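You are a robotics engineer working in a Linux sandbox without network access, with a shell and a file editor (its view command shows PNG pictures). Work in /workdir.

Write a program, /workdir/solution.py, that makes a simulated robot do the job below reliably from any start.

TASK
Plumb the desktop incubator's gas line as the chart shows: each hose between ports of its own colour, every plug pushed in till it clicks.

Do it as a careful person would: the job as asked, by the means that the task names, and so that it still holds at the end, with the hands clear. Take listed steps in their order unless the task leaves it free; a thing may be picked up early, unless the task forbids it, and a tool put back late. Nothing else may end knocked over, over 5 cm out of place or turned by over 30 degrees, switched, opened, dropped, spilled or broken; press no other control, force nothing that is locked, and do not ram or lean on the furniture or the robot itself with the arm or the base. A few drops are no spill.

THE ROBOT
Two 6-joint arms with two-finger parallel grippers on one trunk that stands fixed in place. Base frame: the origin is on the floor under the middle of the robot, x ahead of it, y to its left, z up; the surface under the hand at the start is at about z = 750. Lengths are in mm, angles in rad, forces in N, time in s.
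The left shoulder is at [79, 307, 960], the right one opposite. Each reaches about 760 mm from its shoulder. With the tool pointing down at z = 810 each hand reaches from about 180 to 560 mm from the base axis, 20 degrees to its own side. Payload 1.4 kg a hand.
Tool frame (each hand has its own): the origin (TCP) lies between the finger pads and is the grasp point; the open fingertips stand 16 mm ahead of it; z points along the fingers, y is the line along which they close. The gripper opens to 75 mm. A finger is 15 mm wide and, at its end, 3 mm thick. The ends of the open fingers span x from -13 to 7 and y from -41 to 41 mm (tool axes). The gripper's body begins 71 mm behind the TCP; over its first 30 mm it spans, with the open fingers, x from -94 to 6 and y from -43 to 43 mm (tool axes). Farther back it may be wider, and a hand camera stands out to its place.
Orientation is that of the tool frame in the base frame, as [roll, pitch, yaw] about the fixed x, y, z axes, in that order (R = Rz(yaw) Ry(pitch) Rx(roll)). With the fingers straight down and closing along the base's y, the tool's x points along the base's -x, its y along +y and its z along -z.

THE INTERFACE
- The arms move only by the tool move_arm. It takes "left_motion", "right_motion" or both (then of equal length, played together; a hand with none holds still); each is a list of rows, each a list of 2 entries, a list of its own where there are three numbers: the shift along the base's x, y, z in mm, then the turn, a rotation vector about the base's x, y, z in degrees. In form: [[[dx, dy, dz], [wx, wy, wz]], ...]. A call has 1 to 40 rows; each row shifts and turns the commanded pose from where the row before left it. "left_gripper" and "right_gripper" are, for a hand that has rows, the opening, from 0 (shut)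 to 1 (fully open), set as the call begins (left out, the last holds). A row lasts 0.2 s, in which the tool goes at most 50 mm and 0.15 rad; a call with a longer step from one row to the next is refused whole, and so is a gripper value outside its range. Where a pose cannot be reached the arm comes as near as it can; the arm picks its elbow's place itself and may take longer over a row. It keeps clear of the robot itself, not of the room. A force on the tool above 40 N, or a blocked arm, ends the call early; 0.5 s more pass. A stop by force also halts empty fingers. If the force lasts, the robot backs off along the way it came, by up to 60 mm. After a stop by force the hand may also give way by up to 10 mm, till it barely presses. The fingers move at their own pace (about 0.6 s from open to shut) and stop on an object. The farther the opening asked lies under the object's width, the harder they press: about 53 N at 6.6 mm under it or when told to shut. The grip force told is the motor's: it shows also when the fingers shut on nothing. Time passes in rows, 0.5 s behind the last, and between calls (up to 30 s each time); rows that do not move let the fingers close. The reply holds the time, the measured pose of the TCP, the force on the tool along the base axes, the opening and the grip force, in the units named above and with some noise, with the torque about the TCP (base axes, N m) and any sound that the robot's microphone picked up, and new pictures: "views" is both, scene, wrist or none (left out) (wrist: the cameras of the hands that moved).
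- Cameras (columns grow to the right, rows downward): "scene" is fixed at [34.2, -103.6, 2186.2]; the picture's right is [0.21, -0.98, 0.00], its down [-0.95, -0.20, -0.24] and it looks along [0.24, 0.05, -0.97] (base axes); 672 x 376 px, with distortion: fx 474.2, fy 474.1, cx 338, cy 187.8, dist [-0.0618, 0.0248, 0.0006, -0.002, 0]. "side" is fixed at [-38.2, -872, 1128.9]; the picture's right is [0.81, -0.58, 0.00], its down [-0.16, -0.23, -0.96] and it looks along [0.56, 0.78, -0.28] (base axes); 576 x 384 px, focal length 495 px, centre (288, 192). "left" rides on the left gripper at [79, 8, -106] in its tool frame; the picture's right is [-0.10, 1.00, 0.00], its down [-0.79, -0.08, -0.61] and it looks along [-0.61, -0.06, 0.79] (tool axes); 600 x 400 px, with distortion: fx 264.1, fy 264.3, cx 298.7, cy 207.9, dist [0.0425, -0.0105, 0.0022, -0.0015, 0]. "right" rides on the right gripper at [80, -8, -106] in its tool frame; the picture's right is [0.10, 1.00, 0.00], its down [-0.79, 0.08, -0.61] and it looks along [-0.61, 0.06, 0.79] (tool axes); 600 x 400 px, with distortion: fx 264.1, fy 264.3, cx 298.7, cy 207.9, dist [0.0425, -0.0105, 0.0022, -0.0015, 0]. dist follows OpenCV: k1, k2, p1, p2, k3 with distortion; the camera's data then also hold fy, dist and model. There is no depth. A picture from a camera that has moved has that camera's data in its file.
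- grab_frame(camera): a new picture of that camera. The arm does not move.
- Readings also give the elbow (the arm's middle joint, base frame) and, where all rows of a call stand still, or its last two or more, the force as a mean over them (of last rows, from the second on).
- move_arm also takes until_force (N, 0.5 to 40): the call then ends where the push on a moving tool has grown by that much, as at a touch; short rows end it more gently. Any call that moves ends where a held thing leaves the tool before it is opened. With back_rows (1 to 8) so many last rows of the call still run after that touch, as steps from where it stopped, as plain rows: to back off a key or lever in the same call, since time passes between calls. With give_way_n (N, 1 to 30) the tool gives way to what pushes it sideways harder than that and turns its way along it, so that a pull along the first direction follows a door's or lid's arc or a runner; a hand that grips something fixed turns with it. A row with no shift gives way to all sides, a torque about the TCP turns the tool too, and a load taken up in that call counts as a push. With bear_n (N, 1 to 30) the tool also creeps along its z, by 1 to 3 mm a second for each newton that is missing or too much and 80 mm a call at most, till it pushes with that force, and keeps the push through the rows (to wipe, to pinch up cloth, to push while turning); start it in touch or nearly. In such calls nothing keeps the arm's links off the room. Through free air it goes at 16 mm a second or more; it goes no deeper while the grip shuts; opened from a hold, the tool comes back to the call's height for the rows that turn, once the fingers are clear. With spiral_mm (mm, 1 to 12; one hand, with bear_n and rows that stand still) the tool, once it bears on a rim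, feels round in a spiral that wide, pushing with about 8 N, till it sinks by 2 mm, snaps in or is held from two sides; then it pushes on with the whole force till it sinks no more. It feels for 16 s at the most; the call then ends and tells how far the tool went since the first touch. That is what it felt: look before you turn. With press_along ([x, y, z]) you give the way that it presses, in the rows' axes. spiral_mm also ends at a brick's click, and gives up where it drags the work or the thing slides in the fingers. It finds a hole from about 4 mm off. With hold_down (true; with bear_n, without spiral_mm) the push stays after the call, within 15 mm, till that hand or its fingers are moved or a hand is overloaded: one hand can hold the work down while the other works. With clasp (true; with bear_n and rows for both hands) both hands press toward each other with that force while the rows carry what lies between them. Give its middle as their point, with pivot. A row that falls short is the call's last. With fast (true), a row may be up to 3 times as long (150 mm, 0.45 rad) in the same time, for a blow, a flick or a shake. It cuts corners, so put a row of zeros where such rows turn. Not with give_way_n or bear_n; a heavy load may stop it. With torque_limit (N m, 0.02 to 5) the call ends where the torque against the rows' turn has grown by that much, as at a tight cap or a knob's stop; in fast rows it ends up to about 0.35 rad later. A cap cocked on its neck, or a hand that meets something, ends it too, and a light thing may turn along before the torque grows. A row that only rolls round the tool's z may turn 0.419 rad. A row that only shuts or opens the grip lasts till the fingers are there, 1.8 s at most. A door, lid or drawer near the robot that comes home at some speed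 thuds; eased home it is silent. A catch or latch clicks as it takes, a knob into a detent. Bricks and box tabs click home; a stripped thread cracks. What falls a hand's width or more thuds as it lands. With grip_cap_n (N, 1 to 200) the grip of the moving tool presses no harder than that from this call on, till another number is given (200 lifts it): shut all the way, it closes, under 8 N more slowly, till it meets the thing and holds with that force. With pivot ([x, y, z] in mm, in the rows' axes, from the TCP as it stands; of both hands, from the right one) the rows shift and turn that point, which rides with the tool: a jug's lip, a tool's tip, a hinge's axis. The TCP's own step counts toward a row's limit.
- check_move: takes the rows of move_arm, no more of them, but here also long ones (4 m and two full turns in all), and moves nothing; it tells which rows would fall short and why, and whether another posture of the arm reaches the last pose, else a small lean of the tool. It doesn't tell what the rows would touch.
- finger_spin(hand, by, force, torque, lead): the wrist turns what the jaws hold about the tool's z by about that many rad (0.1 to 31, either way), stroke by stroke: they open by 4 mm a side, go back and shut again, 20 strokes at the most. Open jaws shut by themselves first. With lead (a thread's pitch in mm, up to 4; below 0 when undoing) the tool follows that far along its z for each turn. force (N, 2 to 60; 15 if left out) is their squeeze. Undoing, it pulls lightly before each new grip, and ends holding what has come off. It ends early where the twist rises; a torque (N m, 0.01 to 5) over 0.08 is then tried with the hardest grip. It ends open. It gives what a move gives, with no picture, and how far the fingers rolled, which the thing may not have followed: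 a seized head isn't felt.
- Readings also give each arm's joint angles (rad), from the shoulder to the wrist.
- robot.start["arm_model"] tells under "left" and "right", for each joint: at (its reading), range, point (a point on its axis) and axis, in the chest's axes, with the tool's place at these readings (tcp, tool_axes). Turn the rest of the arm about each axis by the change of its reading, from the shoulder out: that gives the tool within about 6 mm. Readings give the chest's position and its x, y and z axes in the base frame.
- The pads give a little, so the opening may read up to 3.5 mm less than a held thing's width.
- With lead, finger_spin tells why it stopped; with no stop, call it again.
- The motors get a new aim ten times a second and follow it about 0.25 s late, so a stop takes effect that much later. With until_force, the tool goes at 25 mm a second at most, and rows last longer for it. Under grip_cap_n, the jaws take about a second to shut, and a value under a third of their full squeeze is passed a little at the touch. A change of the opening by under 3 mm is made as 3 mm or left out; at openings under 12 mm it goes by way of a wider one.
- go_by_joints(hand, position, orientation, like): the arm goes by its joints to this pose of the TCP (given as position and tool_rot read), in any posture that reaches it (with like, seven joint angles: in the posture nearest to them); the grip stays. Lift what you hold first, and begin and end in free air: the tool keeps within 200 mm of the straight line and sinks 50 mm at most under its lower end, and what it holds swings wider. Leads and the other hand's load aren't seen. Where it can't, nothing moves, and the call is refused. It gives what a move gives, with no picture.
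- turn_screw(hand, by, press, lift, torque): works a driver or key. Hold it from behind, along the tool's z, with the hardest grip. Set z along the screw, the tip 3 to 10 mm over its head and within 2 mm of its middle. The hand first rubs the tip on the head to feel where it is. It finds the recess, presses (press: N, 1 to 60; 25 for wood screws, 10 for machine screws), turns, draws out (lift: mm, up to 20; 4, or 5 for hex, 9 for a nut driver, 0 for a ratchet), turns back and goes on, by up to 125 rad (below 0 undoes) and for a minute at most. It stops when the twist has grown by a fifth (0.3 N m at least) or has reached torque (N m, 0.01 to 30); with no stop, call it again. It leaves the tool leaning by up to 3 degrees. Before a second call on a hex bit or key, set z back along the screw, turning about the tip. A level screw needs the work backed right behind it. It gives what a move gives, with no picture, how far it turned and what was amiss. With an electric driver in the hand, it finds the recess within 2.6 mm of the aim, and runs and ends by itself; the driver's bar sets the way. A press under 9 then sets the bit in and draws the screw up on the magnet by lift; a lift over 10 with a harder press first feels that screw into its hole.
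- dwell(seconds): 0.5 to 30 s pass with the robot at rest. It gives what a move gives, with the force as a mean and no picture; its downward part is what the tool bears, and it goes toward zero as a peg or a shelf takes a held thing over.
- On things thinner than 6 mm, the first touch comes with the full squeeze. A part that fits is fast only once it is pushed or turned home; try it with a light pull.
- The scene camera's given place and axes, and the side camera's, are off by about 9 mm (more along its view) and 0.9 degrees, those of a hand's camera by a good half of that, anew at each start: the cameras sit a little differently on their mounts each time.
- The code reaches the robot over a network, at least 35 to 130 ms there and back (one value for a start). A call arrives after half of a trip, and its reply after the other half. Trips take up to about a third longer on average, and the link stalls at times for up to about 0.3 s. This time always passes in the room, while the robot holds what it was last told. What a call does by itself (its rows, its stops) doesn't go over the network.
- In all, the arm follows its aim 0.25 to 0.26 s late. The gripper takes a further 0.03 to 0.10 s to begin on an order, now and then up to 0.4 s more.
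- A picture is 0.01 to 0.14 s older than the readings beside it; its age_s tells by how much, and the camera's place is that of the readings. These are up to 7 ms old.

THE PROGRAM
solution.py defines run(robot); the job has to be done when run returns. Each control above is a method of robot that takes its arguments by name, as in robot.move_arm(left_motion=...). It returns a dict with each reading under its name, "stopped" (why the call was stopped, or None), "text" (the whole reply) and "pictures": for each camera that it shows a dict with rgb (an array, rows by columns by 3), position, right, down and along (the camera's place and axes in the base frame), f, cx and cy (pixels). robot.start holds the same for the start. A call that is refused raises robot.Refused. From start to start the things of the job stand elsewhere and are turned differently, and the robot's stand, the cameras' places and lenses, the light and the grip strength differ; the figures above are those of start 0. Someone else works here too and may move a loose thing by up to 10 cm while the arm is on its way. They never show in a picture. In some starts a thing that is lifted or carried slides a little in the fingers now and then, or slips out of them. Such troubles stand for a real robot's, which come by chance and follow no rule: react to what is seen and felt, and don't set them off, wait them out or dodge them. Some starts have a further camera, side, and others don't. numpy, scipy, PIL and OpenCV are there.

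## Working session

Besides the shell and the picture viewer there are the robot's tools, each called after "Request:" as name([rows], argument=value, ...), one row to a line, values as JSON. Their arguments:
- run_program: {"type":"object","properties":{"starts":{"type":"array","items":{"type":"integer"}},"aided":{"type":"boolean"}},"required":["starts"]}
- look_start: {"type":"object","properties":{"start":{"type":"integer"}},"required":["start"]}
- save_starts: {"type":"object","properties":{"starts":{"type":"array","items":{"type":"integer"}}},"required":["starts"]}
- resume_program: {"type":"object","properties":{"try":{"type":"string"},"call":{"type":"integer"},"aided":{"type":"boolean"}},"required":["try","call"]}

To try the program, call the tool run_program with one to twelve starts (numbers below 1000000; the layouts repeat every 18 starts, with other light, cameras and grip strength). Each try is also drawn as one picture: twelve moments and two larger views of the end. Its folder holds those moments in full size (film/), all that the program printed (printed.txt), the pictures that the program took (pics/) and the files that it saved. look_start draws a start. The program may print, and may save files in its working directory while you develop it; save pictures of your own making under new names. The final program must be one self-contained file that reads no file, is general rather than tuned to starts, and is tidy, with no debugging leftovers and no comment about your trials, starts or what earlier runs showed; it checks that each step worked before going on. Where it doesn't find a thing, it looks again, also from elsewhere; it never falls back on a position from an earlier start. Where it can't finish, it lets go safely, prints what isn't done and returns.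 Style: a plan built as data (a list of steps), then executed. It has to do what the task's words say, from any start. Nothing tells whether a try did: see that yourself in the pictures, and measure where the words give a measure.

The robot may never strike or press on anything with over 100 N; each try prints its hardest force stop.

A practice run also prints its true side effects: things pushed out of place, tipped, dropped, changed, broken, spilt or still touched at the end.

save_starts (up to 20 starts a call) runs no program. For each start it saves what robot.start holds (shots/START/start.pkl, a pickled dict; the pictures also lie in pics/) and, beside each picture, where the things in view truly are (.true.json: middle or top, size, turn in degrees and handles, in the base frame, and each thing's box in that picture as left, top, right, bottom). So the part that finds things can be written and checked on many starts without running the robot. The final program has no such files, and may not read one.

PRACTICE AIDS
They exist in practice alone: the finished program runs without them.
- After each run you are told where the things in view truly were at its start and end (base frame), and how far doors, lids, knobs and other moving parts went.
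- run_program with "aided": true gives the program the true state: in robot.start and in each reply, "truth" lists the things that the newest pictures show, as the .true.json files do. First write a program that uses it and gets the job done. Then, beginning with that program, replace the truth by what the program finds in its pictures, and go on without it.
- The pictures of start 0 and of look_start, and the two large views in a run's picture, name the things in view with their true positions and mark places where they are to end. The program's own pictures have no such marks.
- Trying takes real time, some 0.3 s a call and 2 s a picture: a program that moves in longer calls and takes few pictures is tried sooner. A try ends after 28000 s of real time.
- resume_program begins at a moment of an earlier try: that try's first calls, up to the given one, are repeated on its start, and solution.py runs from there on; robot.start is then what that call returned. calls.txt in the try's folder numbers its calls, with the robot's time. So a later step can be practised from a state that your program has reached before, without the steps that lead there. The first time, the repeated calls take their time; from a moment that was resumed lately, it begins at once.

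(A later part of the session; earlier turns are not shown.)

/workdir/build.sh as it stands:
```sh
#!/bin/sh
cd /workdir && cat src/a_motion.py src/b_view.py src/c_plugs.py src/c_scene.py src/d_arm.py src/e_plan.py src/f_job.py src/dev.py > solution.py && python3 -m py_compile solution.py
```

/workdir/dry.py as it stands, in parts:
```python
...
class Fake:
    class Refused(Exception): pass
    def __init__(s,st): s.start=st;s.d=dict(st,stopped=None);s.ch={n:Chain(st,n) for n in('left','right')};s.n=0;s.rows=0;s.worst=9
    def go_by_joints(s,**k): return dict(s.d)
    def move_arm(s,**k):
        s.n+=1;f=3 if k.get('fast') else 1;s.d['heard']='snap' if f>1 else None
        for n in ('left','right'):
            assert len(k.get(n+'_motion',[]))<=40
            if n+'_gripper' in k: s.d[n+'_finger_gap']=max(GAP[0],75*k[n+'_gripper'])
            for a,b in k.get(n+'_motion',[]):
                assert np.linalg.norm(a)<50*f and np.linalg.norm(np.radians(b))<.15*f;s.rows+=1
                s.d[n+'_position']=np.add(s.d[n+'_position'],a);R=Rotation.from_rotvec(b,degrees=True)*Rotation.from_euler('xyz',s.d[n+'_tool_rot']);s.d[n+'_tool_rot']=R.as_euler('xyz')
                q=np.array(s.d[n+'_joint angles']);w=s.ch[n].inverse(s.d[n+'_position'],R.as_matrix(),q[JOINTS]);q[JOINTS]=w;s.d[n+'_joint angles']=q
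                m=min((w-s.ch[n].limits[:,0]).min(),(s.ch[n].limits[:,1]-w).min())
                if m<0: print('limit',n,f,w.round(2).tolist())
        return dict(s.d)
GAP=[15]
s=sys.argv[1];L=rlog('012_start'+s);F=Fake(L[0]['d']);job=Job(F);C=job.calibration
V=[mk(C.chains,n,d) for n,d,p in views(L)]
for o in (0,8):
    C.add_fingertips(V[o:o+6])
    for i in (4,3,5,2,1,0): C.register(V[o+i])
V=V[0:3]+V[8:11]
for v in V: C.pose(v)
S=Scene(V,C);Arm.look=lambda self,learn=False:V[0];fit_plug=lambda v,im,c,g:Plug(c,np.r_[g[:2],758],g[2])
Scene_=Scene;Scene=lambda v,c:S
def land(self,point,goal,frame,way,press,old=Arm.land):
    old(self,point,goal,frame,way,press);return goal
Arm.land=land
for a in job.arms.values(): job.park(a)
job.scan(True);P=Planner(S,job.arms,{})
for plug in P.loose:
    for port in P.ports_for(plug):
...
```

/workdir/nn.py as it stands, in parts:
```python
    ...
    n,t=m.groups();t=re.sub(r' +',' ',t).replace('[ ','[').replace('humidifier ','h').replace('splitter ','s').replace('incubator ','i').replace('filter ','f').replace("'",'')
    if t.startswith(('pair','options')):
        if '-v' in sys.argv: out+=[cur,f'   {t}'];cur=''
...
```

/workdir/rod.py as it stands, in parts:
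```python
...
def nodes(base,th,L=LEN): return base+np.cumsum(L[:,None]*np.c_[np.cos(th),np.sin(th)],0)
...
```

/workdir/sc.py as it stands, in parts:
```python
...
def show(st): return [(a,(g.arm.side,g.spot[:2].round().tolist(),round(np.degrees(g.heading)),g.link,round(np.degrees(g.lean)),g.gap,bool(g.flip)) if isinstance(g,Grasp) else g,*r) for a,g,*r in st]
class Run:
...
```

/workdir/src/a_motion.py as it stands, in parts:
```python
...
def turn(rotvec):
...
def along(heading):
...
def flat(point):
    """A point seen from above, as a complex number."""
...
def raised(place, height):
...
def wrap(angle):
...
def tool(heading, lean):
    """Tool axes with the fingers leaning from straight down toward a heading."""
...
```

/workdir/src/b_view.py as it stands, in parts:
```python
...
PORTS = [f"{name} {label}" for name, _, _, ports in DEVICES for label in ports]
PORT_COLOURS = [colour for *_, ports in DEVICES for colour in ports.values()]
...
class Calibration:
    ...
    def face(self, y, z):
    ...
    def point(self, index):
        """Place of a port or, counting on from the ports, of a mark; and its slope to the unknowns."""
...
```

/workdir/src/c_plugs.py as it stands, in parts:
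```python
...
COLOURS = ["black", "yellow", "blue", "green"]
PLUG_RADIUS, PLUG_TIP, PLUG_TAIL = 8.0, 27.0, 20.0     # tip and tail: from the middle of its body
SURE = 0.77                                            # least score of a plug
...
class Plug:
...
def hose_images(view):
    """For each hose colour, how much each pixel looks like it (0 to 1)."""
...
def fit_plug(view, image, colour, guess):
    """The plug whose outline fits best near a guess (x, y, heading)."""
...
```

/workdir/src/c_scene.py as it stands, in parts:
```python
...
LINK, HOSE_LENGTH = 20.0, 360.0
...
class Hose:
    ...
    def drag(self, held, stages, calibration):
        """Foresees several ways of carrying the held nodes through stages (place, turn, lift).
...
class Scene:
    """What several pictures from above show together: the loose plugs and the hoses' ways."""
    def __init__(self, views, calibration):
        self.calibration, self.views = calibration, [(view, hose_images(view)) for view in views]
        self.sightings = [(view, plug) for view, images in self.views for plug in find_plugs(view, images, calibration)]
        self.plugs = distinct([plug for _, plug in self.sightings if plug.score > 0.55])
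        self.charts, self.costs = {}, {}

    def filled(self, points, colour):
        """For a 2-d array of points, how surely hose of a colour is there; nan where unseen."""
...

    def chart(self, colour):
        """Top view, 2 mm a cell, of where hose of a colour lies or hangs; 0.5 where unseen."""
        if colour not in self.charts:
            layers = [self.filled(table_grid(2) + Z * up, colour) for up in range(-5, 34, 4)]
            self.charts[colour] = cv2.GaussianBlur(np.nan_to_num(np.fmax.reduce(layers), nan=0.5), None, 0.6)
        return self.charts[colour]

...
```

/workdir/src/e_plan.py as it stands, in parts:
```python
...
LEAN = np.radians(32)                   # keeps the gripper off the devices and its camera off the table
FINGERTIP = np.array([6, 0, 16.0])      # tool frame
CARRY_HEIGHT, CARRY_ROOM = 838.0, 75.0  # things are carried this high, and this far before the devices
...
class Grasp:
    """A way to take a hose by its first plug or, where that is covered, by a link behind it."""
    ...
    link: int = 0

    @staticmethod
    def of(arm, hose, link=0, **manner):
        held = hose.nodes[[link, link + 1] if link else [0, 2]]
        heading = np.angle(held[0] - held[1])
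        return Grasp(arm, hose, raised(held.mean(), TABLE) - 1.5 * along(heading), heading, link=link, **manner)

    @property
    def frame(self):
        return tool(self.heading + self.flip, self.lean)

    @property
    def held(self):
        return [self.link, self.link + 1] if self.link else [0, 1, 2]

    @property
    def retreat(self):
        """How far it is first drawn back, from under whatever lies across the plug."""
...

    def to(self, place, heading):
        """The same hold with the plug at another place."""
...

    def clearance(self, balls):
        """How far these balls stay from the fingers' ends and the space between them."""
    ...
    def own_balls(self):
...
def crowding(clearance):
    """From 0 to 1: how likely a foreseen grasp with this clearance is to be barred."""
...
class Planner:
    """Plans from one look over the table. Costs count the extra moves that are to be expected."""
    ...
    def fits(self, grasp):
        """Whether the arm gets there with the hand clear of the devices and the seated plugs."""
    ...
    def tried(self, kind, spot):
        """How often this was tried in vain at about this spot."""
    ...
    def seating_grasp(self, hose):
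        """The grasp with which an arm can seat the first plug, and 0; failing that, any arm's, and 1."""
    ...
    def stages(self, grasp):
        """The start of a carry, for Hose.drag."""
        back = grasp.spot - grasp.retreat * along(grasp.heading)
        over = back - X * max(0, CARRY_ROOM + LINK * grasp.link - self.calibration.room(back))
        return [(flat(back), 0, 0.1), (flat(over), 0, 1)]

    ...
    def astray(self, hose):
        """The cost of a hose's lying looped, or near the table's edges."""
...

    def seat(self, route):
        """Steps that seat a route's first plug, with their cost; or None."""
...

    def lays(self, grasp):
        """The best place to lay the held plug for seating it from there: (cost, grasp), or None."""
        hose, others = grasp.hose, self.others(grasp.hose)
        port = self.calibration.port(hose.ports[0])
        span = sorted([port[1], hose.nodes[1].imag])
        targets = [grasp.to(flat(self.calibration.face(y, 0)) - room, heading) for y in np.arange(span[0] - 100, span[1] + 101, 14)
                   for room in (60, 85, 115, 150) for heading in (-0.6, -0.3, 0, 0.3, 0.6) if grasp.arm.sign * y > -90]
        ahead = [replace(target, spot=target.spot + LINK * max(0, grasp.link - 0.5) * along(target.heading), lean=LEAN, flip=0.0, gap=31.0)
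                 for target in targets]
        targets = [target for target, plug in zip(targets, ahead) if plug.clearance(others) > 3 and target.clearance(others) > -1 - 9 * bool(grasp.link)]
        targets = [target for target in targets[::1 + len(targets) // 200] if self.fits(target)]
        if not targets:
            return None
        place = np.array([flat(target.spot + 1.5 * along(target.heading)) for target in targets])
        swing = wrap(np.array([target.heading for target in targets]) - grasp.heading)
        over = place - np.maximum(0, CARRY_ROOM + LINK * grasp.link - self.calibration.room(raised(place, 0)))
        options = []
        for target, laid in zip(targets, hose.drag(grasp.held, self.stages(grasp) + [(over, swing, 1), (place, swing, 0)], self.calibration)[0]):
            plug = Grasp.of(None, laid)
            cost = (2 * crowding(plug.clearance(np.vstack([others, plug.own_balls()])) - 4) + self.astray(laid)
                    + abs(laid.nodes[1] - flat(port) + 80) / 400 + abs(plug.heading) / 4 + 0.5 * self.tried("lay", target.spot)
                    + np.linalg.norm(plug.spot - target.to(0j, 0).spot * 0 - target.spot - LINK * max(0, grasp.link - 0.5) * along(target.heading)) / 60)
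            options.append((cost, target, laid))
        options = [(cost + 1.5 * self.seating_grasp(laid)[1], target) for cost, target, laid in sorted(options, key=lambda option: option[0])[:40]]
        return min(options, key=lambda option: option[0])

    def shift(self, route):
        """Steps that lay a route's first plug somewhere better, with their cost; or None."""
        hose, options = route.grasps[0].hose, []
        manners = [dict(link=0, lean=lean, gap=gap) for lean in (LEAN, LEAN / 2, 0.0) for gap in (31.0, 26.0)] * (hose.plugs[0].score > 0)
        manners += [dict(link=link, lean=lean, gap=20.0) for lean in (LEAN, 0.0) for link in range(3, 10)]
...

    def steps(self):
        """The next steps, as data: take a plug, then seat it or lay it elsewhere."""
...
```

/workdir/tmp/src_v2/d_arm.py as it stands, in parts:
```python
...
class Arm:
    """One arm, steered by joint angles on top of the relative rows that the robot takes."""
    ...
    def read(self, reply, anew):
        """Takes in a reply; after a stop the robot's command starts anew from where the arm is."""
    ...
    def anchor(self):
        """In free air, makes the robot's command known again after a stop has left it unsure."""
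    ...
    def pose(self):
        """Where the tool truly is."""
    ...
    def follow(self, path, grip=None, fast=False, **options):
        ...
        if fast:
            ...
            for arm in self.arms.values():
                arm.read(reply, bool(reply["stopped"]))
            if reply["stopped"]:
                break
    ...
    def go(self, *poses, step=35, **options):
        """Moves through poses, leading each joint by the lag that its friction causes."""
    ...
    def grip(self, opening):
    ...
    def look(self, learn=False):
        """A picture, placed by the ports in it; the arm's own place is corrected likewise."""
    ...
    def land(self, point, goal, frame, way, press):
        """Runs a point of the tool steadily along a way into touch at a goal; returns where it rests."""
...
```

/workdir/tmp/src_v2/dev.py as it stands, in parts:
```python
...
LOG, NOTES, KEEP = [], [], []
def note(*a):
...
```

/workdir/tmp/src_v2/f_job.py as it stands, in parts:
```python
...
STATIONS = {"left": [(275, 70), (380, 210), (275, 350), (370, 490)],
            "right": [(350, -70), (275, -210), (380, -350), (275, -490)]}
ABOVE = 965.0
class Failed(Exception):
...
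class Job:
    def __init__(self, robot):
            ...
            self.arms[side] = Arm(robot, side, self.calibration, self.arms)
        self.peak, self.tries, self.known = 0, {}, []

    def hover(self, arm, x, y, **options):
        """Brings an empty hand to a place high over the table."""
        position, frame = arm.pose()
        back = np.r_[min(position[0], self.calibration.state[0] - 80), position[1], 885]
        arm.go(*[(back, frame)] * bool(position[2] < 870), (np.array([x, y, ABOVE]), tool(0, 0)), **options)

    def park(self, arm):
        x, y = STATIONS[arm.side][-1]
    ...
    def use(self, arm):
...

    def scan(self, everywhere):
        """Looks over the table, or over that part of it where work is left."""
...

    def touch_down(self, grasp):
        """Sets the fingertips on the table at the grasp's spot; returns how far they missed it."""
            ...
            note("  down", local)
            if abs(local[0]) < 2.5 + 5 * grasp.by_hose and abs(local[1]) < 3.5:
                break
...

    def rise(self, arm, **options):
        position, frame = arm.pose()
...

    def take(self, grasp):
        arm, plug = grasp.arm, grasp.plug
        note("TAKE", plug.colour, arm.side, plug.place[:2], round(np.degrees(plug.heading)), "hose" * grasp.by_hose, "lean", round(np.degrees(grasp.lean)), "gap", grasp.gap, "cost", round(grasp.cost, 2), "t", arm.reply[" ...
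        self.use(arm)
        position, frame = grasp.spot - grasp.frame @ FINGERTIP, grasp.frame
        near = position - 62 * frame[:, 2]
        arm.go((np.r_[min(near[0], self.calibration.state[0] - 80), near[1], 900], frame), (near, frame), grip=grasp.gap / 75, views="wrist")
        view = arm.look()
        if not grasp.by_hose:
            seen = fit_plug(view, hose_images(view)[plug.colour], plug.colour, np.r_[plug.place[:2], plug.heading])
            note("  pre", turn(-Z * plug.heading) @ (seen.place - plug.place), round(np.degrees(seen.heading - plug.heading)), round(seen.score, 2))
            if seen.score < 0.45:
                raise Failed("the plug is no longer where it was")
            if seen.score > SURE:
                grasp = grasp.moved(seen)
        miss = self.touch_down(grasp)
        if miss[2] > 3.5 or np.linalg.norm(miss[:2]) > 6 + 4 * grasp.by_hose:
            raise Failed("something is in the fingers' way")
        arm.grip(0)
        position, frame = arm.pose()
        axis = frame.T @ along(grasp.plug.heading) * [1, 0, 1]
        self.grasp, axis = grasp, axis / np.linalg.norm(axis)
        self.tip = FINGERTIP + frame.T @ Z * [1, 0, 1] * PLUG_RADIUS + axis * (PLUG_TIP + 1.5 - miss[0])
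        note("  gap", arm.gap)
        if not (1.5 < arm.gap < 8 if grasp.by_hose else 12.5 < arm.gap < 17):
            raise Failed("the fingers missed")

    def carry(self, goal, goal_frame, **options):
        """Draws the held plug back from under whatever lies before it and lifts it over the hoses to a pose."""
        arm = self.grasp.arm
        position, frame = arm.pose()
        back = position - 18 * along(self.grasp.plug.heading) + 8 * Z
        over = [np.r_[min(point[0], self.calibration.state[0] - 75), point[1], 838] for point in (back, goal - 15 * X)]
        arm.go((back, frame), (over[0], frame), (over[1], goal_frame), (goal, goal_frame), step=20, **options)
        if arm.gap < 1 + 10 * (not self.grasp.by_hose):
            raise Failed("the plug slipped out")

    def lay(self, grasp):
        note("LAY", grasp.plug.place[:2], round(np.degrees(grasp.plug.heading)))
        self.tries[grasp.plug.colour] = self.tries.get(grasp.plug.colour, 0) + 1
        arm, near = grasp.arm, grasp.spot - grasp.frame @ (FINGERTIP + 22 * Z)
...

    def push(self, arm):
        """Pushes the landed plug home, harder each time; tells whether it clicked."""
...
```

View /workdir/tmp/a.png

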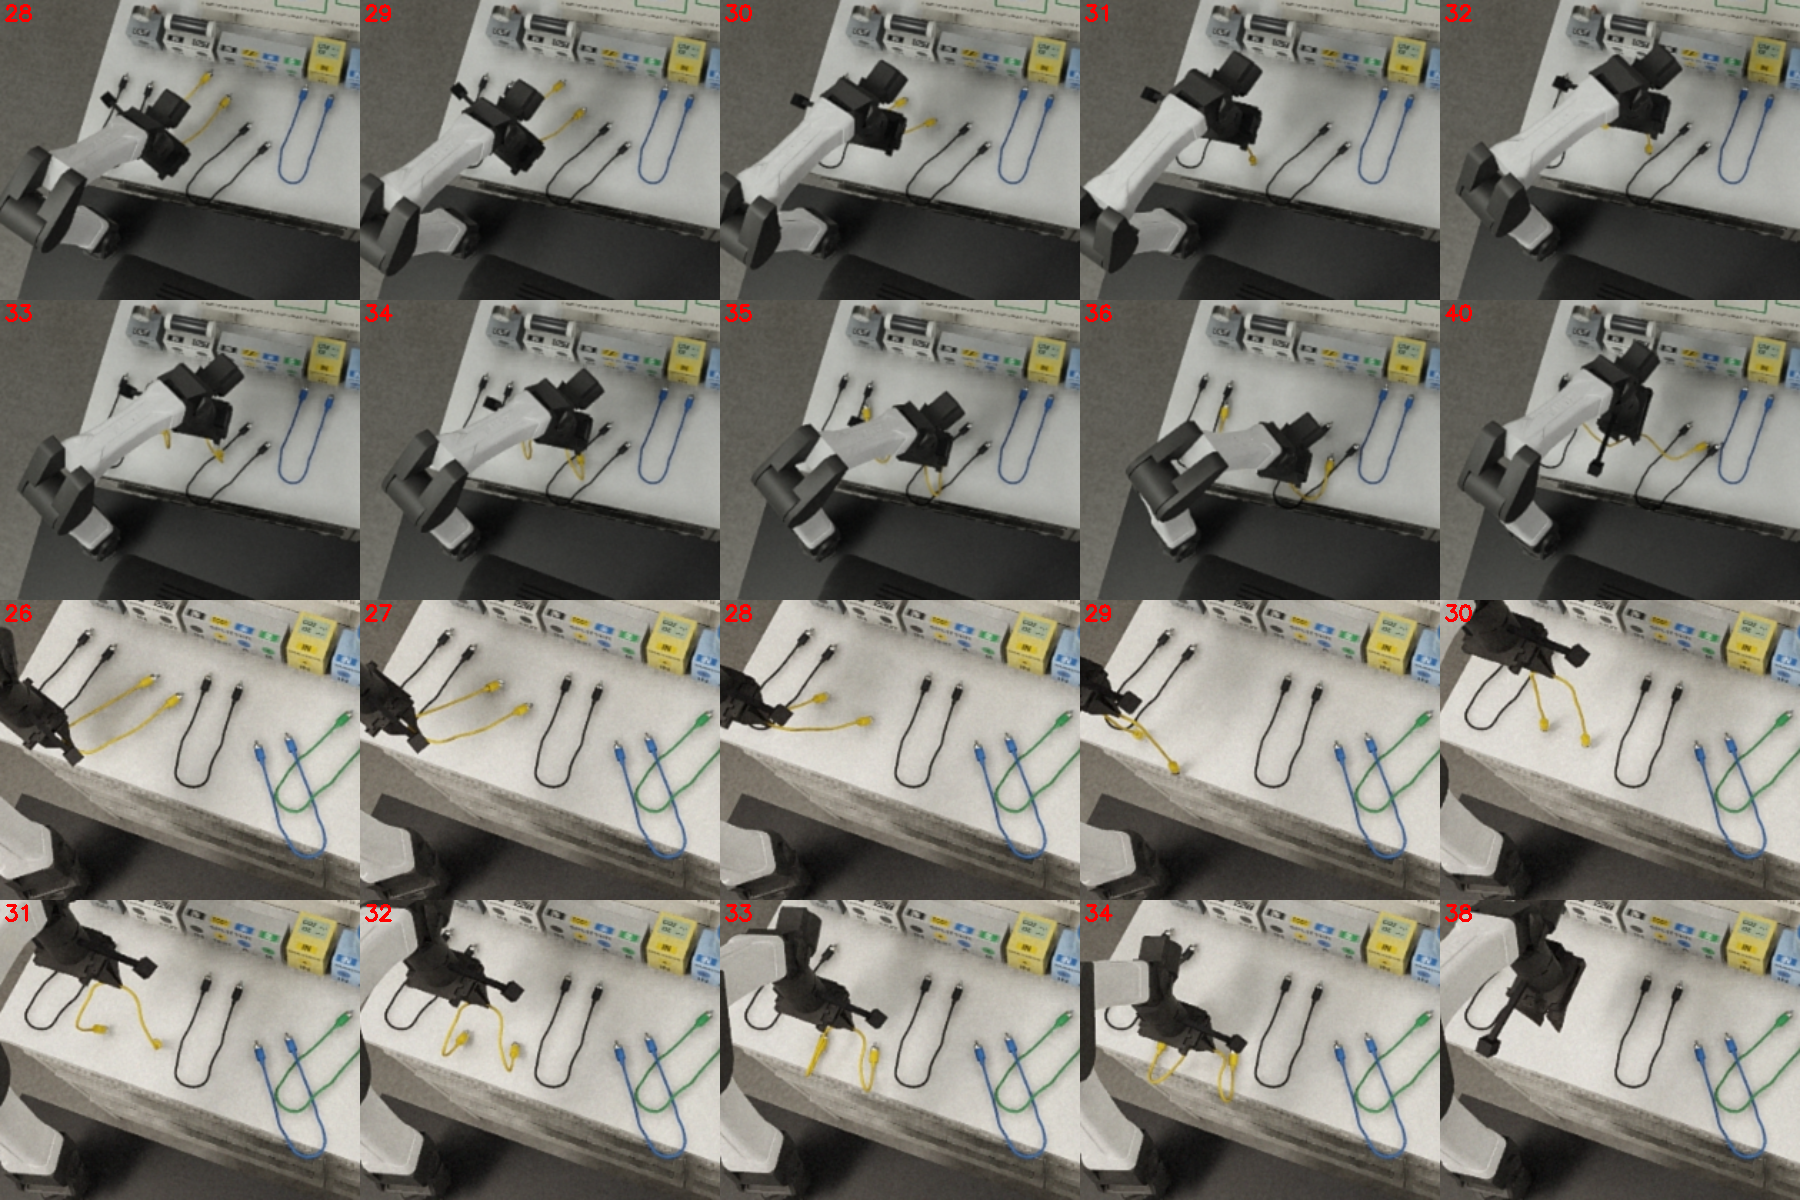

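```bash
cd /workdir; python3 - <<'E'
s=open('src/e_plan.py').read()
a=s.index("    def lays(self, grasp):");b=s.index("    def shift(self")
s=s[:a]+'''    def lays(self, grasp):
        """The best place to lay the held plug for seating it from there: (cost, grasp), or None."""
        hose, others = grasp.hose, self.others(grasp.hose)
        port = self.calibration.port(hose.ports[0])
        low, high = sorted([port[1], hose.nodes[1].imag])
        poses = [(flat(self.calibration.face(y, 0)) - room, heading) for y in np.arange(low - 100, high + 101, 14)
                 for room in (60, 85, 115, 150) for heading in (-0.6, -0.3, 0, 0.3, 0.6) if grasp.arm.sign * y > -90]
        poses = [pose for pose in poses if Grasp.of(None, hose).to(*pose).clearance(others) > 3
                 and grasp.to(*pose).clearance(others) > (-9 if grasp.link else 0)]
        poses = [poses[k] for k in np.random.default_rng(len(self.setbacks)).permutation(len(poses))[:150]]
        poses = [pose for pose in poses if self.fits(grasp.to(*pose))]
        if not poses:
            return None
        targets = [grasp.to(*pose) for pose in poses]
        place = np.array([flat(target.spot + 1.5 * along(target.heading)) for target in targets])
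        swing = wrap(np.array([target.heading for target in targets]) - grasp.heading)
        over = place - np.maximum(0, grasp.room - self.calibration.room(raised(place, 0)))
        outcomes, _ = hose.drag(grasp.held, self.stages(grasp) + [(over, swing, 1), (place, swing, 0)], self.calibration)
        options = []
        for (aim, _), target, laid in zip(poses, targets, outcomes):
            plug = Grasp.of(None, laid)
            cost = (2 * crowding(plug.clearance(np.vstack([others, plug.own_balls()])) - 4) + self.astray(laid)
                    + abs(laid.nodes[1] - aim) / 60 + abs(laid.nodes[1] - flat(port) + 80) / 400 + abs(plug.heading) / 4
                    + 0.5 * self.tried("lay", target.spot))
            options.append((cost, target, laid))
        options = sorted(options, key=lambda option: option[0])[:40]
        return min(((cost + 1.5 * self.seating_grasp(laid)[1], target) for cost, target, laid in options), key=lambda option: option[0])

'''+s[b:]
s=s.replace("* (hose.plugs[0].score > 0)","* bool(hose.plugs[0].score)")
s=s.replace("CARRY_ROOM + LINK * grasp.link - self.calibration.room(back)","grasp.room - self.calibration.room(back)")
s=s.replace('''    def to(self, place''','''    @property
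    def room(self):
        """How far before the devices it is carried."""
        return CARRY_ROOM + LINK * self.link

    def to(self, place''')
open('src/e_plan.py','w').write(s)

s=open('src/d_arm.py').read()
s=s.replace('''                arm.read(reply, bool(reply["stopped"]))
''','''                arm.read(reply, bool(reply["stopped"]) or arm is self and "out of reach" in reply["text"])
''')
open('src/d_arm.py','w').write(s)

s=open('src/f_job.py').read()
s=s.replace("self.peak, self.tries, self.known = 0, {}, []","self.peak, self.setbacks, self.trail = 0, [], []")
a=s.index("    def hover(");b=s.index("    def park(")
s=s[:a]+'''    def hover(self, arm, x, y, **options):
        """Brings an empty hand to a place high over the table."""
        arm.go((np.array([x, y, ABOVE]), tool(0, 0)), **options)

'''+s[b:]
a=s.index("    def scan(");b=s.index("    def touch_down(")
s=s[:a]+'''    def scan(self):
        """Looks over the table; returns the hoses."""
        views = []
        for arm in sorted(self.arms.values(), key=lambda arm: arm is not self.busy):
            for x, y in STATIONS[arm.side][::1 if arm is self.busy else -1]:
                self.use(arm)
                self.hover(arm, x, y, grip=0.0, views="wrist")
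                views.append(arm.look())
                arm.anchor()
        scene = Scene(views, self.calibration)
        for port in list(self.calibration.plugged):
            if not scene.shows_plug(port):
                note("LOST", PORTS[port])
                self.calibration.plugged.remove(port)
        KEEP.append((len(LOG), views, self.calibration.state.copy(), set(self.calibration.plugged), list(self.setbacks)))
        hoses = [hose for colour in COLOURS for hose in scene.hoses(colour)]
        note("   hoses", scene.costs)
        return hoses

'''+s[b:]
a=s.index("    def rise(");b=s.index("    def push(")
s=s[:a]+'''    def take(self, grasp):
        arm, plug = grasp.arm, grasp.hose.plugs[0]
        note("TAKE", plug.colour, arm.side, plug.place[:2], round(np.degrees(plug.heading)), f"link {grasp.link}" * bool(grasp.link), "flip" * bool(grasp.flip), "lean", round(np.degrees(grasp.lean)), "gap", grasp.gap, "t", arm.reply["t"])
        self.use(arm)
        self.setbacks.append((("take", grasp.lean, grasp.gap), grasp.spot))
        frame = grasp.frame
        near = grasp.spot - frame @ (FINGERTIP + 62 * Z)
        arm.go((self.over(near, 900, 80), frame), (near, frame), grip=grasp.gap / 75, views="wrist")
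        view = arm.look()
        if not grasp.link:
            seen = fit_plug(view, hose_images(view)[plug.colour], plug.colour, np.r_[plug.place[:2], plug.heading])
            note("  pre", turn(-Z * plug.heading) @ (seen.place - plug.place), round(np.degrees(seen.heading - plug.heading)), round(seen.score, 2))
            if seen.score < 0.45:
                raise Failed("the plug is no longer where it was")
            if seen.score > SURE:
                grasp = grasp.to(flat(seen.place), seen.heading)
        miss = self.touch_down(grasp)
        if miss[2] > 3.5 or np.linalg.norm(miss[:2]) > (10 if grasp.link else 6):
            raise Failed("something is in the fingers' way")
        arm.grip(0)
        note("  gap", arm.gap)
        position, frame = arm.pose()
        axis = frame.T @ along(grasp.heading) * [1, 0, 1]
        self.tip = FINGERTIP + frame.T @ Z * [1, 0, 1] * PLUG_RADIUS + axis / np.linalg.norm(axis) * (PLUG_TIP + 1.5 - miss[0])
        self.grasp, self.trail = grasp, []
        self.check_hold()

    def check_hold(self):
        low, high = (1.5, 8) if self.grasp.link else (12.5, 17)
        if not low < self.grasp.arm.gap < high:
            self.trail = self.trail if self.grasp.arm.gap > 1.5 else []
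            raise Failed("the fingers do not hold what they should")

    def over(self, point, height, room):
        """A place at this height over a point, or behind it where that is too near the devices."""
        return np.r_[point[0] - max(0, room - self.calibration.room(point)), point[1], height]

    def carry(self, goal, goal_frame, detour=0.0, **options):
        """Draws what is held back from under whatever lies on it and lifts it over the hoses to a pose."""
        grasp = self.grasp
        position, frame = grasp.arm.pose()
        back, near = position - grasp.retreat * along(grasp.heading) + 8 * Z, self.over(goal, CARRY_HEIGHT, grasp.room)
        path = [(back, frame), (self.over(back, CARRY_HEIGHT, grasp.room), frame), (near + detour * Y, goal_frame),
                (near, goal_frame), (goal, goal_frame)]
        self.trail = [(position + 8 * Z, frame), path[1], path[3], path[4]]
        grasp.arm.go(*path, step=20, **options)
        self.check_hold()
        if np.linalg.norm(grasp.arm.pose()[0] - goal) > 20:
            raise Failed("the hose holds the hand back")

    def lay(self, grasp):
        note("LAY", (grasp.spot + LINK * max(0, grasp.link - 0.5) * along(grasp.heading))[:2], round(np.degrees(grasp.heading)))
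        self.setbacks.append(("lay", grasp.spot))
        self.carry(grasp.spot - grasp.frame @ FINGERTIP + 22 * Z, grasp.frame)
        grasp.arm.land(FINGERTIP, grasp.spot + 2 * Z * bool(grasp.link), grasp.frame, -16 * Z, -1.0 * Z)
        self.let_go(grasp.arm)

    def let_go(self, arm):
        """Opens the fingers, takes the hand up and away, and makes sure that nothing came along."""
        self.grasp = None
        position, frame = arm.pose()
        near = position - 60 * frame[:, 2]
        for opening in (0.42, 0.7, 1.0):
            arm.grip(opening)
            arm.go((near, frame), (self.over(near, 895, 80), frame), step=15)
            arm.grip(0)
            if arm.gap < 1.5:
                return
            note("  STUCK", arm.gap)
            arm.go((position - 20 * frame[:, 2], frame), step=15)
        arm.grip(1.0)
        arm.go((near, frame), (self.over(near, 895, 80), frame), step=15)

'''+s[b:]
a=s.index("    def seat(");
s=s[:a]+'''    def seat(self, port, detour):
        note("SEAT", PORTS[port], "%+d" % detour * bool(detour))
        self.setbacks.append(("seat", self.calibration.port(port)))
        arm, ahead, across = self.grasp.arm, along(self.calibration.heading), along(self.calibration.heading + np.pi / 2)
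        frame = tool(self.calibration.heading, LEAN)
        self.carry(self.calibration.port(port) - 22 * ahead - frame @ self.tip, frame, detour, views="wrist")
        view = arm.look(learn=True)
        note("  stand", len(view.seen), arm.gap)
        bias = np.zeros(3)
        for up, left in ((0, 0), (-3.5, 0), (3.5, 0), (0, 3.5), (0, -3.5), (-7, 0), (7, 0)):
            self.goal = self.calibration.port(port)
            goal = self.goal + up * Z + left * across
            for _ in range(4):
                miss = arm.land(self.tip, goal + bias, frame, 12 * ahead, 2.5 * ahead) - goal
                note("  land", up, left, miss)
                short, miss = -miss @ ahead, miss - ahead * (miss @ ahead)
                self.check_hold()
                if short > 12 or np.linalg.norm(miss) > 14:
                    raise Failed("the hose holds the hand back")
                if np.linalg.norm(miss) < 1.5:
                    break
                bias -= 0.6 * miss
            if self.push(arm):
                self.calibration.plugged.add(port)
                self.setbacks.clear()
                return self.let_go(arm)
        raise Failed("the plug did not click")

    def recover(self):
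        """Takes what the hand holds back the way it came, and lets go."""
        if self.grasp and self.trail:
            self.busy.go(*self.trail[::-1], step=20)
        self.let_go(self.busy)

    def plumb(self):
        for _ in range(ROUNDS):
            hoses = self.scan()
            if len(self.calibration.plugged) == len(PORTS):
                break
            try:
                for action, *arguments in Planner(hoses, self.calibration, self.arms, self.setbacks).steps():
                    getattr(self, action)(*arguments)
            except (Failed, Unreachable) as error:
                note("FAILED", repr(error))
                self.recover()


ROUNDS = 26


def run(robot):
    job = Job(robot)
    for action in (job.survey, job.plumb):
        action()
    for arm in job.arms.values():
        job.park(arm)
    print("open:", [name for port, name in enumerate(PORTS) if port not in job.calibration.plugged])
'''
s=s.replace("abs(local[0]) < 2.5 + 5 * grasp.by_hose","abs(local[0]) < (7.5 if grasp.link else 2.5)")
open('src/f_job.py','w').write(s)
s=open('src/c_scene.py').read()
s=s.replace('''    def chart(self''','''    def shows_plug(self, port):
        """Whether a plug stands out of this port."""
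        back, aside, up = np.mgrid[26:50:3, -5:6:2, -6:7:2].reshape(3, 8, -1)
        points = self.calibration.port(port) + np.stack([-back, aside, up], -1)
        seen = np.fmax.reduce(self.filled(points, PORT_COLOURS[port]), 1)
        self.shown[port] = np.nan_to_num(seen, nan=0.5).mean()
        return self.shown[port] > 0.3

    def chart(self''').replace("self.charts, self.costs = {}, {}","self.charts, self.costs, self.shown = {}, {}, {}")
open('src/c_scene.py','w').write(s)
E
./build.sh; python3 sc.py 015_start7 9 11 12 14 16 18 -p; cat > t7.py <<'E'
exec(open('sc.py').read().split("if __name__")[0])
for r,ks in (('015_start7',(5,12,18)),('015_start0',(3,5)),('015_start3',(2,4))):
    R=Run(r)
    for k in ks:
        S=R.scene(k);[S.shows_plug(p) for p in range(14)];print(r,k,' '.join(f"{S.shown[p]:.2f}{'*'*(p in R.C.plugged)}" for p in range(14)),S.costs)
E
python3 t7.py
```

```text
9 {'black': [4, 6], 'yellow': [5], 'blue': [9, 7], 'green': [23, 6]} 9.7 4.4 [('take', ('right', [407.0, -108.0], -45, 3, 32, 20.0, False)), ('lay', ('right', [445.0, -180.0], -34, 3, 32, 20.0, False))]
[-1]    order 12:1.0 2:0.5 8:2.0 7-50:2.1
[-1]    costs [('seat', 3.0), ('lay', 0.7)]
11 {'black': [5, 16], 'yellow': [6], 'blue': [16, 66], 'green': [24, 17]} 8.9 0.4 [('take', ('left', [449.0, 335.0], 88, 0, 32, 31.0, False)), ('seat', 7, 0.0)]
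[-1]    order 7:1.2 12:0.4 3-50:1.3 5:3.4
[-1]    costs [('seat', 0.42)]
12 {'black': [4, 15], 'yellow': [6], 'blue': [10, 8], 'green': [14, 5]} 9.5 3.7 [('take', ('right', [461.0, -176.0], -42, 0, 32, 31.0, False)), ('seat', 12, 0.0)]
[-1]    order 12:1.3 7:1.0 3:1.4 5:3.4
[-1]    costs [('seat', 0.5), ('lay', 0.64)]
14 {'black': [4, 11], 'yellow': [8], 'blue': [7, 9], 'green': [7, 9]} 6.8 2.5 [('take', ('left', [379.0, 340.0], 43, 4, 32, 20.0, False)), ('lay', ('left', [416.0, 336.0], 17, 4, 32, 20.0, False))]
[-1]    order 2:1.8 8:2.8 7:1.0
[-1]    costs [('seat', 2.56), ('lay', 0.76)]
16 {'black': [4, 18], 'yellow': [18], 'blue': [8, 11], 'green': [11, 10]} 9.2 5.1 [('take', ('left', [441.0, 313.0], 64, 4, 0, 20.0, False)), ('lay', ('left', [402.0, 111.0], -34, 4, 0, 20.0, False))]
[-1]    order 7:1.8 2:1.0 5+100:2.3
[-1]    costs [('seat', 2.09), ('lay', 1.51), ('seat', 3.8), ('lay', 1.88)]
18 {'black': [4, 16], 'yellow': [17], 'blue': [8, 10], 'green': [13, 6]} 9.5 2.5 [('take', ('left', [474.0, 378.0], 72, 0, 0, 31.0, False)), ('lay', ('left', [429.0, 198.0], -34, 0, 0, 31.0, False))]
[-1]    order 7:1.8 2:1.0 5+100:2.4
[-1]    costs [('seat', 1.42), ('lay', 1.27)]
015_start7 5 0.69* 0.88* 0.12 0.12 0.12 0.12 0.77* 0.12 0.12 0.06 0.88* 0.06 0.12 0.31 {'black': [5, 5], 'yellow': [5], 'blue': [11, 4], 'green': [9, 14]}
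015_start7 12 0.62* 0.88* 0.12 0.12 0.87* 0.12 0.76* 0.12 0.12 0.90* 0.87* 0.91* 0.12 0.67* {'black': [4, 15], 'yellow': [6], 'blue': [10, 8], 'green': [14, 5]}
015_start7 18 0.69* 0.88* 0.12 0.88* 0.88* 0.12 0.74* 0.12 0.12 0.92* 0.90* 0.90* 0.86* 0.58* {'black': [4, 16], 'yellow': [17], 'blue': [8, 10], 'green': [13, 6]}
015_start0 3 1.00* 1.00* 0.14 0.00 0.00 0.06 0.00 0.00 1.00* 0.00 0.06 0.06 0.06 0.25 {'black': [4, 4], 'yellow': [10], 'blue': [6, 4], 'green': [7, 10]}
015_start0 5 0.81* 0.94* 0.22 0.06 0.06 0.94* 0.00 1.00* 1.00* 0.00 0.06 0.06 0.06 0.25 {'black': [3, 14], 'yellow': [5], 'blue': [9, 4], 'green': [9, 6]}
015_start3 2 0.38 0.72* 0.12 0.12 0.19 0.19 0.19 0.19 0.87* 0.12 0.12 0.19 0.19 0.31 {'black': [23, 9], 'yellow': [5], 'blue': [6, 9], 'green': [8, 15]}
015_start3 4 0.38 0.88* 0.12 0.12 0.81* 0.19 0.19 0.80* 0.88* 0.12 0.12 0.19 0.19 0.25 {'black': [37, 58], 'yellow': [5], 'blue': [15, 10], 'green': [37, 10]}
```

View /workdir/tmp/a.png

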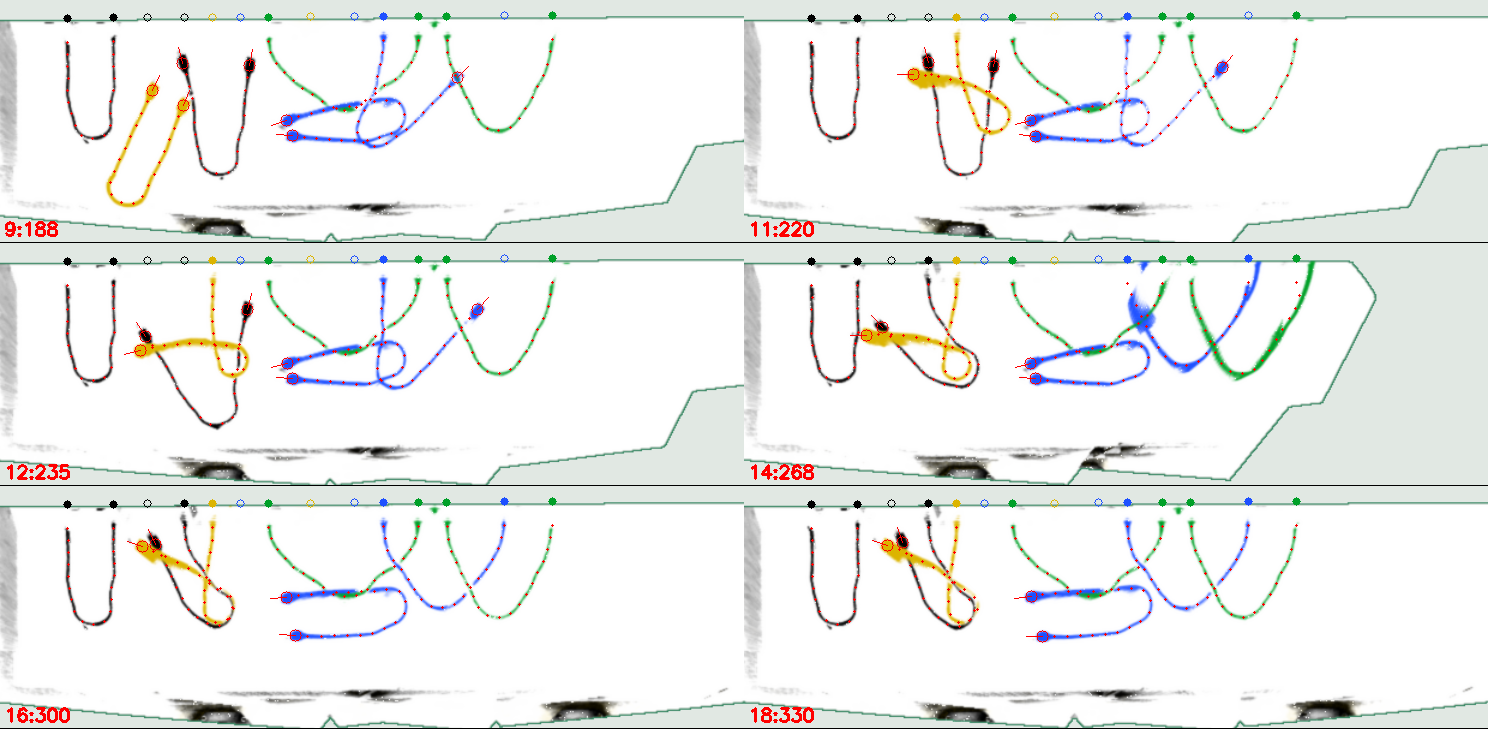

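```bash
cd /workdir; python3 - <<'E'
s=open('src/c_scene.py').read()
s=s.replace('''        self.shown[port] = np.nan_to_num(seen, nan=0.5).mean()
        return self.shown[port] > 0.3
''','''        seen = seen[~np.isnan(seen)]
        self.shown[port] = round(float(seen.mean()), 2) if len(seen) > 2 else None
        return len(seen) < 3 or seen.mean() > 0.3
''')
open('src/c_scene.py','w').write(s)
s=open('src/f_job.py').read()
s=s.replace('note("   hoses", scene.costs)','note("   hoses", scene.costs, min([v for v in scene.shown.values() if v is not None], default=None))')
open('src/f_job.py','w').write(s)
s=open('dry.py').read()
s=s[:s.index("GAP=[15]")].replace("t6.py","sc.py").replace("s.d=dict(st,stopped=None)","s.d=dict(st,stopped=None,text='')").replace("s.d[n+'_finger_gap']=max(GAP[0],75*k[n+'_gripper'])","s.d[n+'_finger_gap']=max(GAP[0]*(s.d[n+'_position'][2]<800),75*k[n+'_gripper'])")
s+='''GAP=[15]
R=Run(sys.argv[1] if len(sys.argv)>1 else '015_start7');F=Fake(R.L[0]['d']);job=Job(F);R.job=job;R.C=C=job.calibration
Arm.look=lambda self,learn=False:R.V[0];fit0=fit_plug
def land(self,point,goal,frame,way,press,old=Arm.land):
    old(self,point,goal,frame,way,press);return goal
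Arm.land=land
for k in [int(a) for a in sys.argv[2:]] or (0,9,18):
    fit_plug=fit0;Scene=globals().get('Scene0',Scene);S=R.scene(k);fit_plug=lambda v,im,c,g:Plug(c,np.r_[g[:2],758],g[2])
    Scene0=Scene;Scene=lambda v,c:S
    for a in job.arms.values(): job.park(a)
    Arm.look=lambda self,learn=False:R.V[0]
    H=job.scan();st=Planner(H,C,job.arms,job.setbacks).steps();print(show(st));GAP[0]=4 if st[0][1].link else 15
    for a,*g in st: getattr(job,a)(*g)
    job.take(st[0][1]);job.carry(np.array([450,st[0][1].spot[1],800]),st[0][1].frame);job.recover()
print('calls',F.n,'rows',F.rows,[n for n in NOTES if 'STUCK' in n or 'LOST' in n])
'''
open('dry.py','w').write(s)
s=open('nn.py').read()
s=s.replace("('pair','options')","('hoses','order','costs')")
open('nn.py','w').write(s)
E
./build.sh; python3 dry.py 2>&1 | tail -12
```

```text
[('take', ('left', [467.0, 519.0], -15, 0, 32, 31.0, False)), ('seat', 0, np.float64(0.0))]
[('take', ('right', [407.0, -108.0], -45, 3, 32, 20.0, False)), ('lay', ('right', [445.0, -180.0], -34, 3, 32, 20.0, False))]
[('take', ('left', [474.0, 378.0], 72, 0, 0, 31.0, False)), ('lay', ('left', [429.0, 198.0], -34, 0, 0, 31.0, False))]
calls 78 rows 678 []
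```

Request:
run_program(starts=[0,1,2,3,4,5,6,7,8,9,10,11])

```text
start 0: the simulator could not run this start; take another

start 1: the program ran to its end; ended at 2080 s after 617 calls; force stops 0; side effects: none; picture: runs/017_start1/film.png
truly, at the start (base frame, mm): black gas hose middle [356.0, 394.0, 753.0]; black hose plug middle [470.0, 375.0, 758.0], turned -115.0 degrees; black hose plug middle [445.0, 320.0, 758.0], turned -115.0 degrees; black gas hose middle [298.0, 77.0, 756.0]; black hose plug middle [375.0, 157.0, 758.0], turned -61.0 degrees; black hose plug middle [406.0, 120.0, 759.0], turned -52.0 degrees; yellow gas hose middle [332.0, 223.0, 753.0]; yellow hose plug middle [444.0, 262.0, 758.0], turned -85.0 degrees; yellow hose plug middle [449.0, 202.0, 758.0], turned -85.0 degrees; blue gas hose middle [312.0, 45.0, 755.0]; blue hose plug middle [432.0, 39.0, 758.0], turned -110.0 degrees; blue hose plug middle [404.0, -39.0, 758.0], turned -120.0 degrees; green gas hose middle [332.0, -58.0, 753.0]; green hose plug middle [446.0, -80.0, 758.0], turned -116.0 degrees; green hose plug middle [420.0, -134.0, 758.0], turned -116.0 degrees; blue gas hose middle [361.0, -438.0, 753.0]
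truly, at the end (base frame, mm): black gas hose middle [426.0, 366.0, 771.0]; black hose plug middle [536.0, 405.0, 790.0], turned -90.0 degrees; black hose plug middle [536.0, 328.0, 790.0], turned -90.0 degrees; black gas hose middle [324.0, 54.0, 754.0]; black hose plug middle [404.0, 144.0, 758.0], turned -55.0 degrees; black hose plug middle [417.0, 101.0, 759.0], turned -35.0 degrees; yellow gas hose middle [427.0, 81.0, 772.0]; yellow hose plug middle [536.0, 163.0, 790.0], turned -90.0 degrees; yellow hose plug middle [535.0, 1.0, 790.0], turned -92.0 degrees; blue gas hose middle [431.0, 25.0, 771.0]; blue hose plug middle [535.0, 117.0, 789.0], turned -89.0 degrees; blue hose plug middle [536.0, -73.0, 790.0], turned -91.0 degrees; green gas hose middle [332.0, -58.0, 753.0]; green hose plug middle [446.0, -80.0, 758.0], turned -116.0 degrees; green hose plug middle [420.0, -134.0, 758.0], turned -117.0 degrees; blue gas hose middle [403.0, -190.0, 766.0]
open: ['filter OUT', 'splitter IN', 'splitter B', 'humidifier B IN', 'incubator A']
real 5104 cpu 550

start 2: the simulator could not run this start; take another

start 3: the simulator could not run this start; take another

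start 4: the simulator could not run this start; take another

start 5: the simulator could not run this start; take another

start 6: the simulator could not run this start; take another

start 7: the simulator could not run this start; take another

start 8: the simulator could not run this start; take another

start 9: the simulator could not run this start; take another

start 10: the simulator could not run this start; take another

start 11: the program did not end by itself; ended at 292 s after 107 calls; force stops 0; side effects: none; picture: runs/017_start11/film.png
truly, at the start (base frame, mm): black gas hose middle [348.0, 319.0, 753.0]; black hose plug middle [442.0, 387.0, 758.0], turned -69.0 degrees; black hose plug middle [463.0, 331.0, 758.0], turned -69.0 degrees; black gas hose middle [258.0, 86.0, 757.0]; black hose plug middle [366.0, 61.0, 758.0], turned 86.0 degrees; black hose plug middle [350.0, 35.0, 760.0], turned 51.0 degrees; yellow gas hose middle [292.0, 151.0, 753.0]; yellow hose plug middle [383.0, 224.0, 758.0], turned -66.0 degrees; yellow hose plug middle [410.0, 173.0, 758.0], turned -67.0 degrees; blue gas hose middle [260.0, -18.0, 753.0]; blue hose plug middle [378.0, -6.0, 758.0], turned -99.0 degrees; blue hose plug middle [369.0, -66.0, 758.0], turned -99.0 degrees; green gas hose middle [279.0, -143.0, 753.0]; green hose plug middle [394.0, -131.0, 758.0], turned -99.0 degrees; green hose plug middle [385.0, -190.0, 758.0], turned -99.0 degrees; blue gas hose middle [341.0, -501.0, 753.0]
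truly, at the end (base frame, mm): black gas hose middle [376.0, 316.0, 770.0]; black hose plug middle [486.0, 355.0, 790.0], turned -89.0 degrees; black hose plug middle [485.0, 278.0, 789.0], turned -89.0 degrees; black gas hose middle [258.0, 86.0, 757.0]; black hose plug middle [366.0, 61.0, 758.0], turned 86.0 degrees; black hose plug middle [350.0, 35.0, 760.0], turned 51.0 degrees; yellow gas hose middle [292.0, 151.0, 753.0]; yellow hose plug middle [383.0, 224.0, 758.0], turned -66.0 degrees; yellow hose plug middle [410.0, 173.0, 758.0], turned -67.0 degrees; blue gas hose middle [260.0, -18.0, 753.0]; blue hose plug middle [378.0, -6.0, 758.0], turned -99.0 degrees; blue hose plug middle [369.0, -66.0, 758.0], turned -99.0 degrees; green gas hose middle [279.0, -143.0, 753.0]; green hose plug middle [394.0, -131.0, 758.0], turned -99.0 degrees; green hose plug middle [385.0, -190.0, 758.0], turned -99.0 degrees; blue gas hose middle [341.0, -501.0, 753.0]
```

```bash
cd /workdir; free -m; df -h . | tail -1; cat /sys/fs/cgroup/memory.max /sys/fs/cgroup/memory.events /sys/fs/cgroup/memory.peak 2>/dev/null; nproc; du -sh runs; ls -d runs/017*; ls runs/017_start11; cat runs/017_start11/printed.txt | tail -5; ps aux | sort -k4 -nr | head -5 | cut -c1-150; python3 nn.py 017_start1
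```

```text
               total        used        free      shared  buff/cache   available
Mem:            3984         273        3804          13          61        3711
Swap:              0           0           0
/dev/vda        252G  3.7G   78G   5% /
2
2.2G	runs
runs/017_start0
runs/017_start1
runs/017_start10
runs/017_start11
runs/017_start2
runs/017_start3
runs/017_start4
runs/017_start5
runs/017_start6
runs/017_start7
runs/017_start8
runs/017_start9
calls.txt
film
film.png
pics
printed.txt
solution.py
root         1  0.2  0.3  65744 13532 ?        S<Ll Jan02   2:30 /process_api --firecracker-init --addr 0.0.0.0:2024 --max-ws-buffer-size 32768 --bloc
agent    16653  0.0  0.1   7112  4204 ?        R    02:49   0:00 ps aux
root     21046  0.0  0.0      0     0 ?        I    01:09   0:00 [kworker/u8:0-events_unbound]
root     16634  0.0  0.0      0     0 ?        I    02:47   0:00 [kworker/1:1]
 survey 14 [542.4 -0. 403.7]
[23] black left [434.8 321.6] -26 pre0.65 d[-3 0 0] d[-1 -0 -0] g14.5 SEAT fIN l l P22 P28*
[43] black left [504.5 391.2] 3 pre0.62 d[-2 2 0] d[-0 0 0] g14.2 SEAT gas OUT l P28*
[62] green right [451.2 -225.5] -17 pre0.99 d[-3 -0 -0] d[0 0 -0] g14.8 SEAT hB OUT l P28*
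[80] green right [477.3 -317.6] -22 pre0.99 d[-3 -0 -0] d[-1 -0 -0] g14.5 SEAT iB l P28 P34*
[102] blue left [420. 37.6] -21 pre0.99 d[-2 -1 0] d[-1 -0 0] g14.8 SEAT sA +100 l P28 P34*
[123] blue left [408.8 -44.8] -59 link 3 gap 20.0 d[-4 0 1] g3.5 LAY [480.7 -51.1] -17
[140] blue right [485.8 -54.8] -34 pre0.99 d[0 3 0] g14.5 SEAT hA IN l l l P28*
[159] yellow left [440.4 218.5] 6 pre1.0 d[-3 -0 -0] d[-0 -1 -0] g15.1 SEAT gas check IN l l P28 P34*
[181] yellow left [433.6 240. ] 60 pre0.99 d[-1 1 0] g14.8 SEAT sTEST l l P28 P34*
[203] blue right [440. -375.6] 21 link 4 gap 20.0 d[-3 2 -1] g2.9 LAY [478.9 -167.6] 0
[219] blue right [481.4 -168. ] 7 pre0.98 d[-1 0 -0] g14.2 SEAT hA OUT l P28*
[237] blue right [364. -361.2] -79 link 6 gap 20.0 d[-2 -3 0] g3.5 LAY [452.7 -320.7] -17
[254] blue right [410. -310.2] -54 pre0.98 d[-1 -1 -0] g15.1 SEAT iA l l l l P28 P34 l l l l P28 P34 l l l l P28 P34 l l l l P28 P34 l l l l P28 P34 l l l l P28 P34 l l l l P28 P34 FAILED (the plug did not click)
[315] blue right [416.4 -300. ] -56 gap 26.0 pre0.97 d[-1 -2 -0] g14.8 SEAT iA l l l l P28 P34 l l l l P28 P34 l l l P28 P34 l l l l P28 P34 l l l l P28 P34 l l l l P28 P34 l l l l P28 P34 FAILED (the plug did not click)
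[375] blue right [421.2 -295.2] -51 pre0.97 d[-2 -2 -0] g14.8 LAY [478.9 -313.4] -34
[392] blue right [472.4 -310.8] -41 pre0.96 d[-1 -0 -0] g14.8 LAY [453.9 -313.4] -34
[409] blue right [448. -312.4] -45 pre0.96 d[-2 -1 -0] g15.1 LAY [453.7 -341.4] -34
[426] blue right [446.4 -336.8] -48 pre0.98 d[-1 -1 -0] g15.1 LAY [478.8 -338. ] -34
[443] blue right [474. -335.2] -42 pre0.98 d[-1 -2 -0] g14.8 LAY [423.9 -322.3] -34
[460] blue right [418.9 -324.2] -52 pre0.98 d[-2 -2 -0] d[-0 1 -0] g15.1 SEAT iA l l l P28 P34 l l l l P28 P34 l l l l P28 P34 l l l l P28 P34 l l l l P28 P34 l l l l P28 P34 l l l l P28 P34 FAILED (the plug did not click)
[521] blue right [423.2 -315.4] -53 lean 16 pre1.0 d[-1 -2 -1] g14.8 LAY [423.7 -341.7] -17
[538] blue right [425.6 -330. ] -56 gap 26.0 pre0.98 d[-2 -2 -0] g15.1 LAY [478.8 -359.2] -34
[555] blue right [477.2 -346.8] -44 link 3 gap 20.0 d[-2 -2 -0] g3.5 LAY [479. -320.] -34
[572] blue right [473.4 -318. ] -39 lean 16 pre1.0 d[-1 -0 -0] g14.5 LAY [389. -329.] 34
[589] blue right [394.8 -323.6] -29 pre0.99 d[-3 -1 -0] d[-1 0 -0] g14.8 LAY [479.1 -313.3] -34
[607] blue right [472. -315.2] -2 link 3 gap 20.0 d[-3 -2 -0] g3.2 LAY [454.1 -313.3] -34
```

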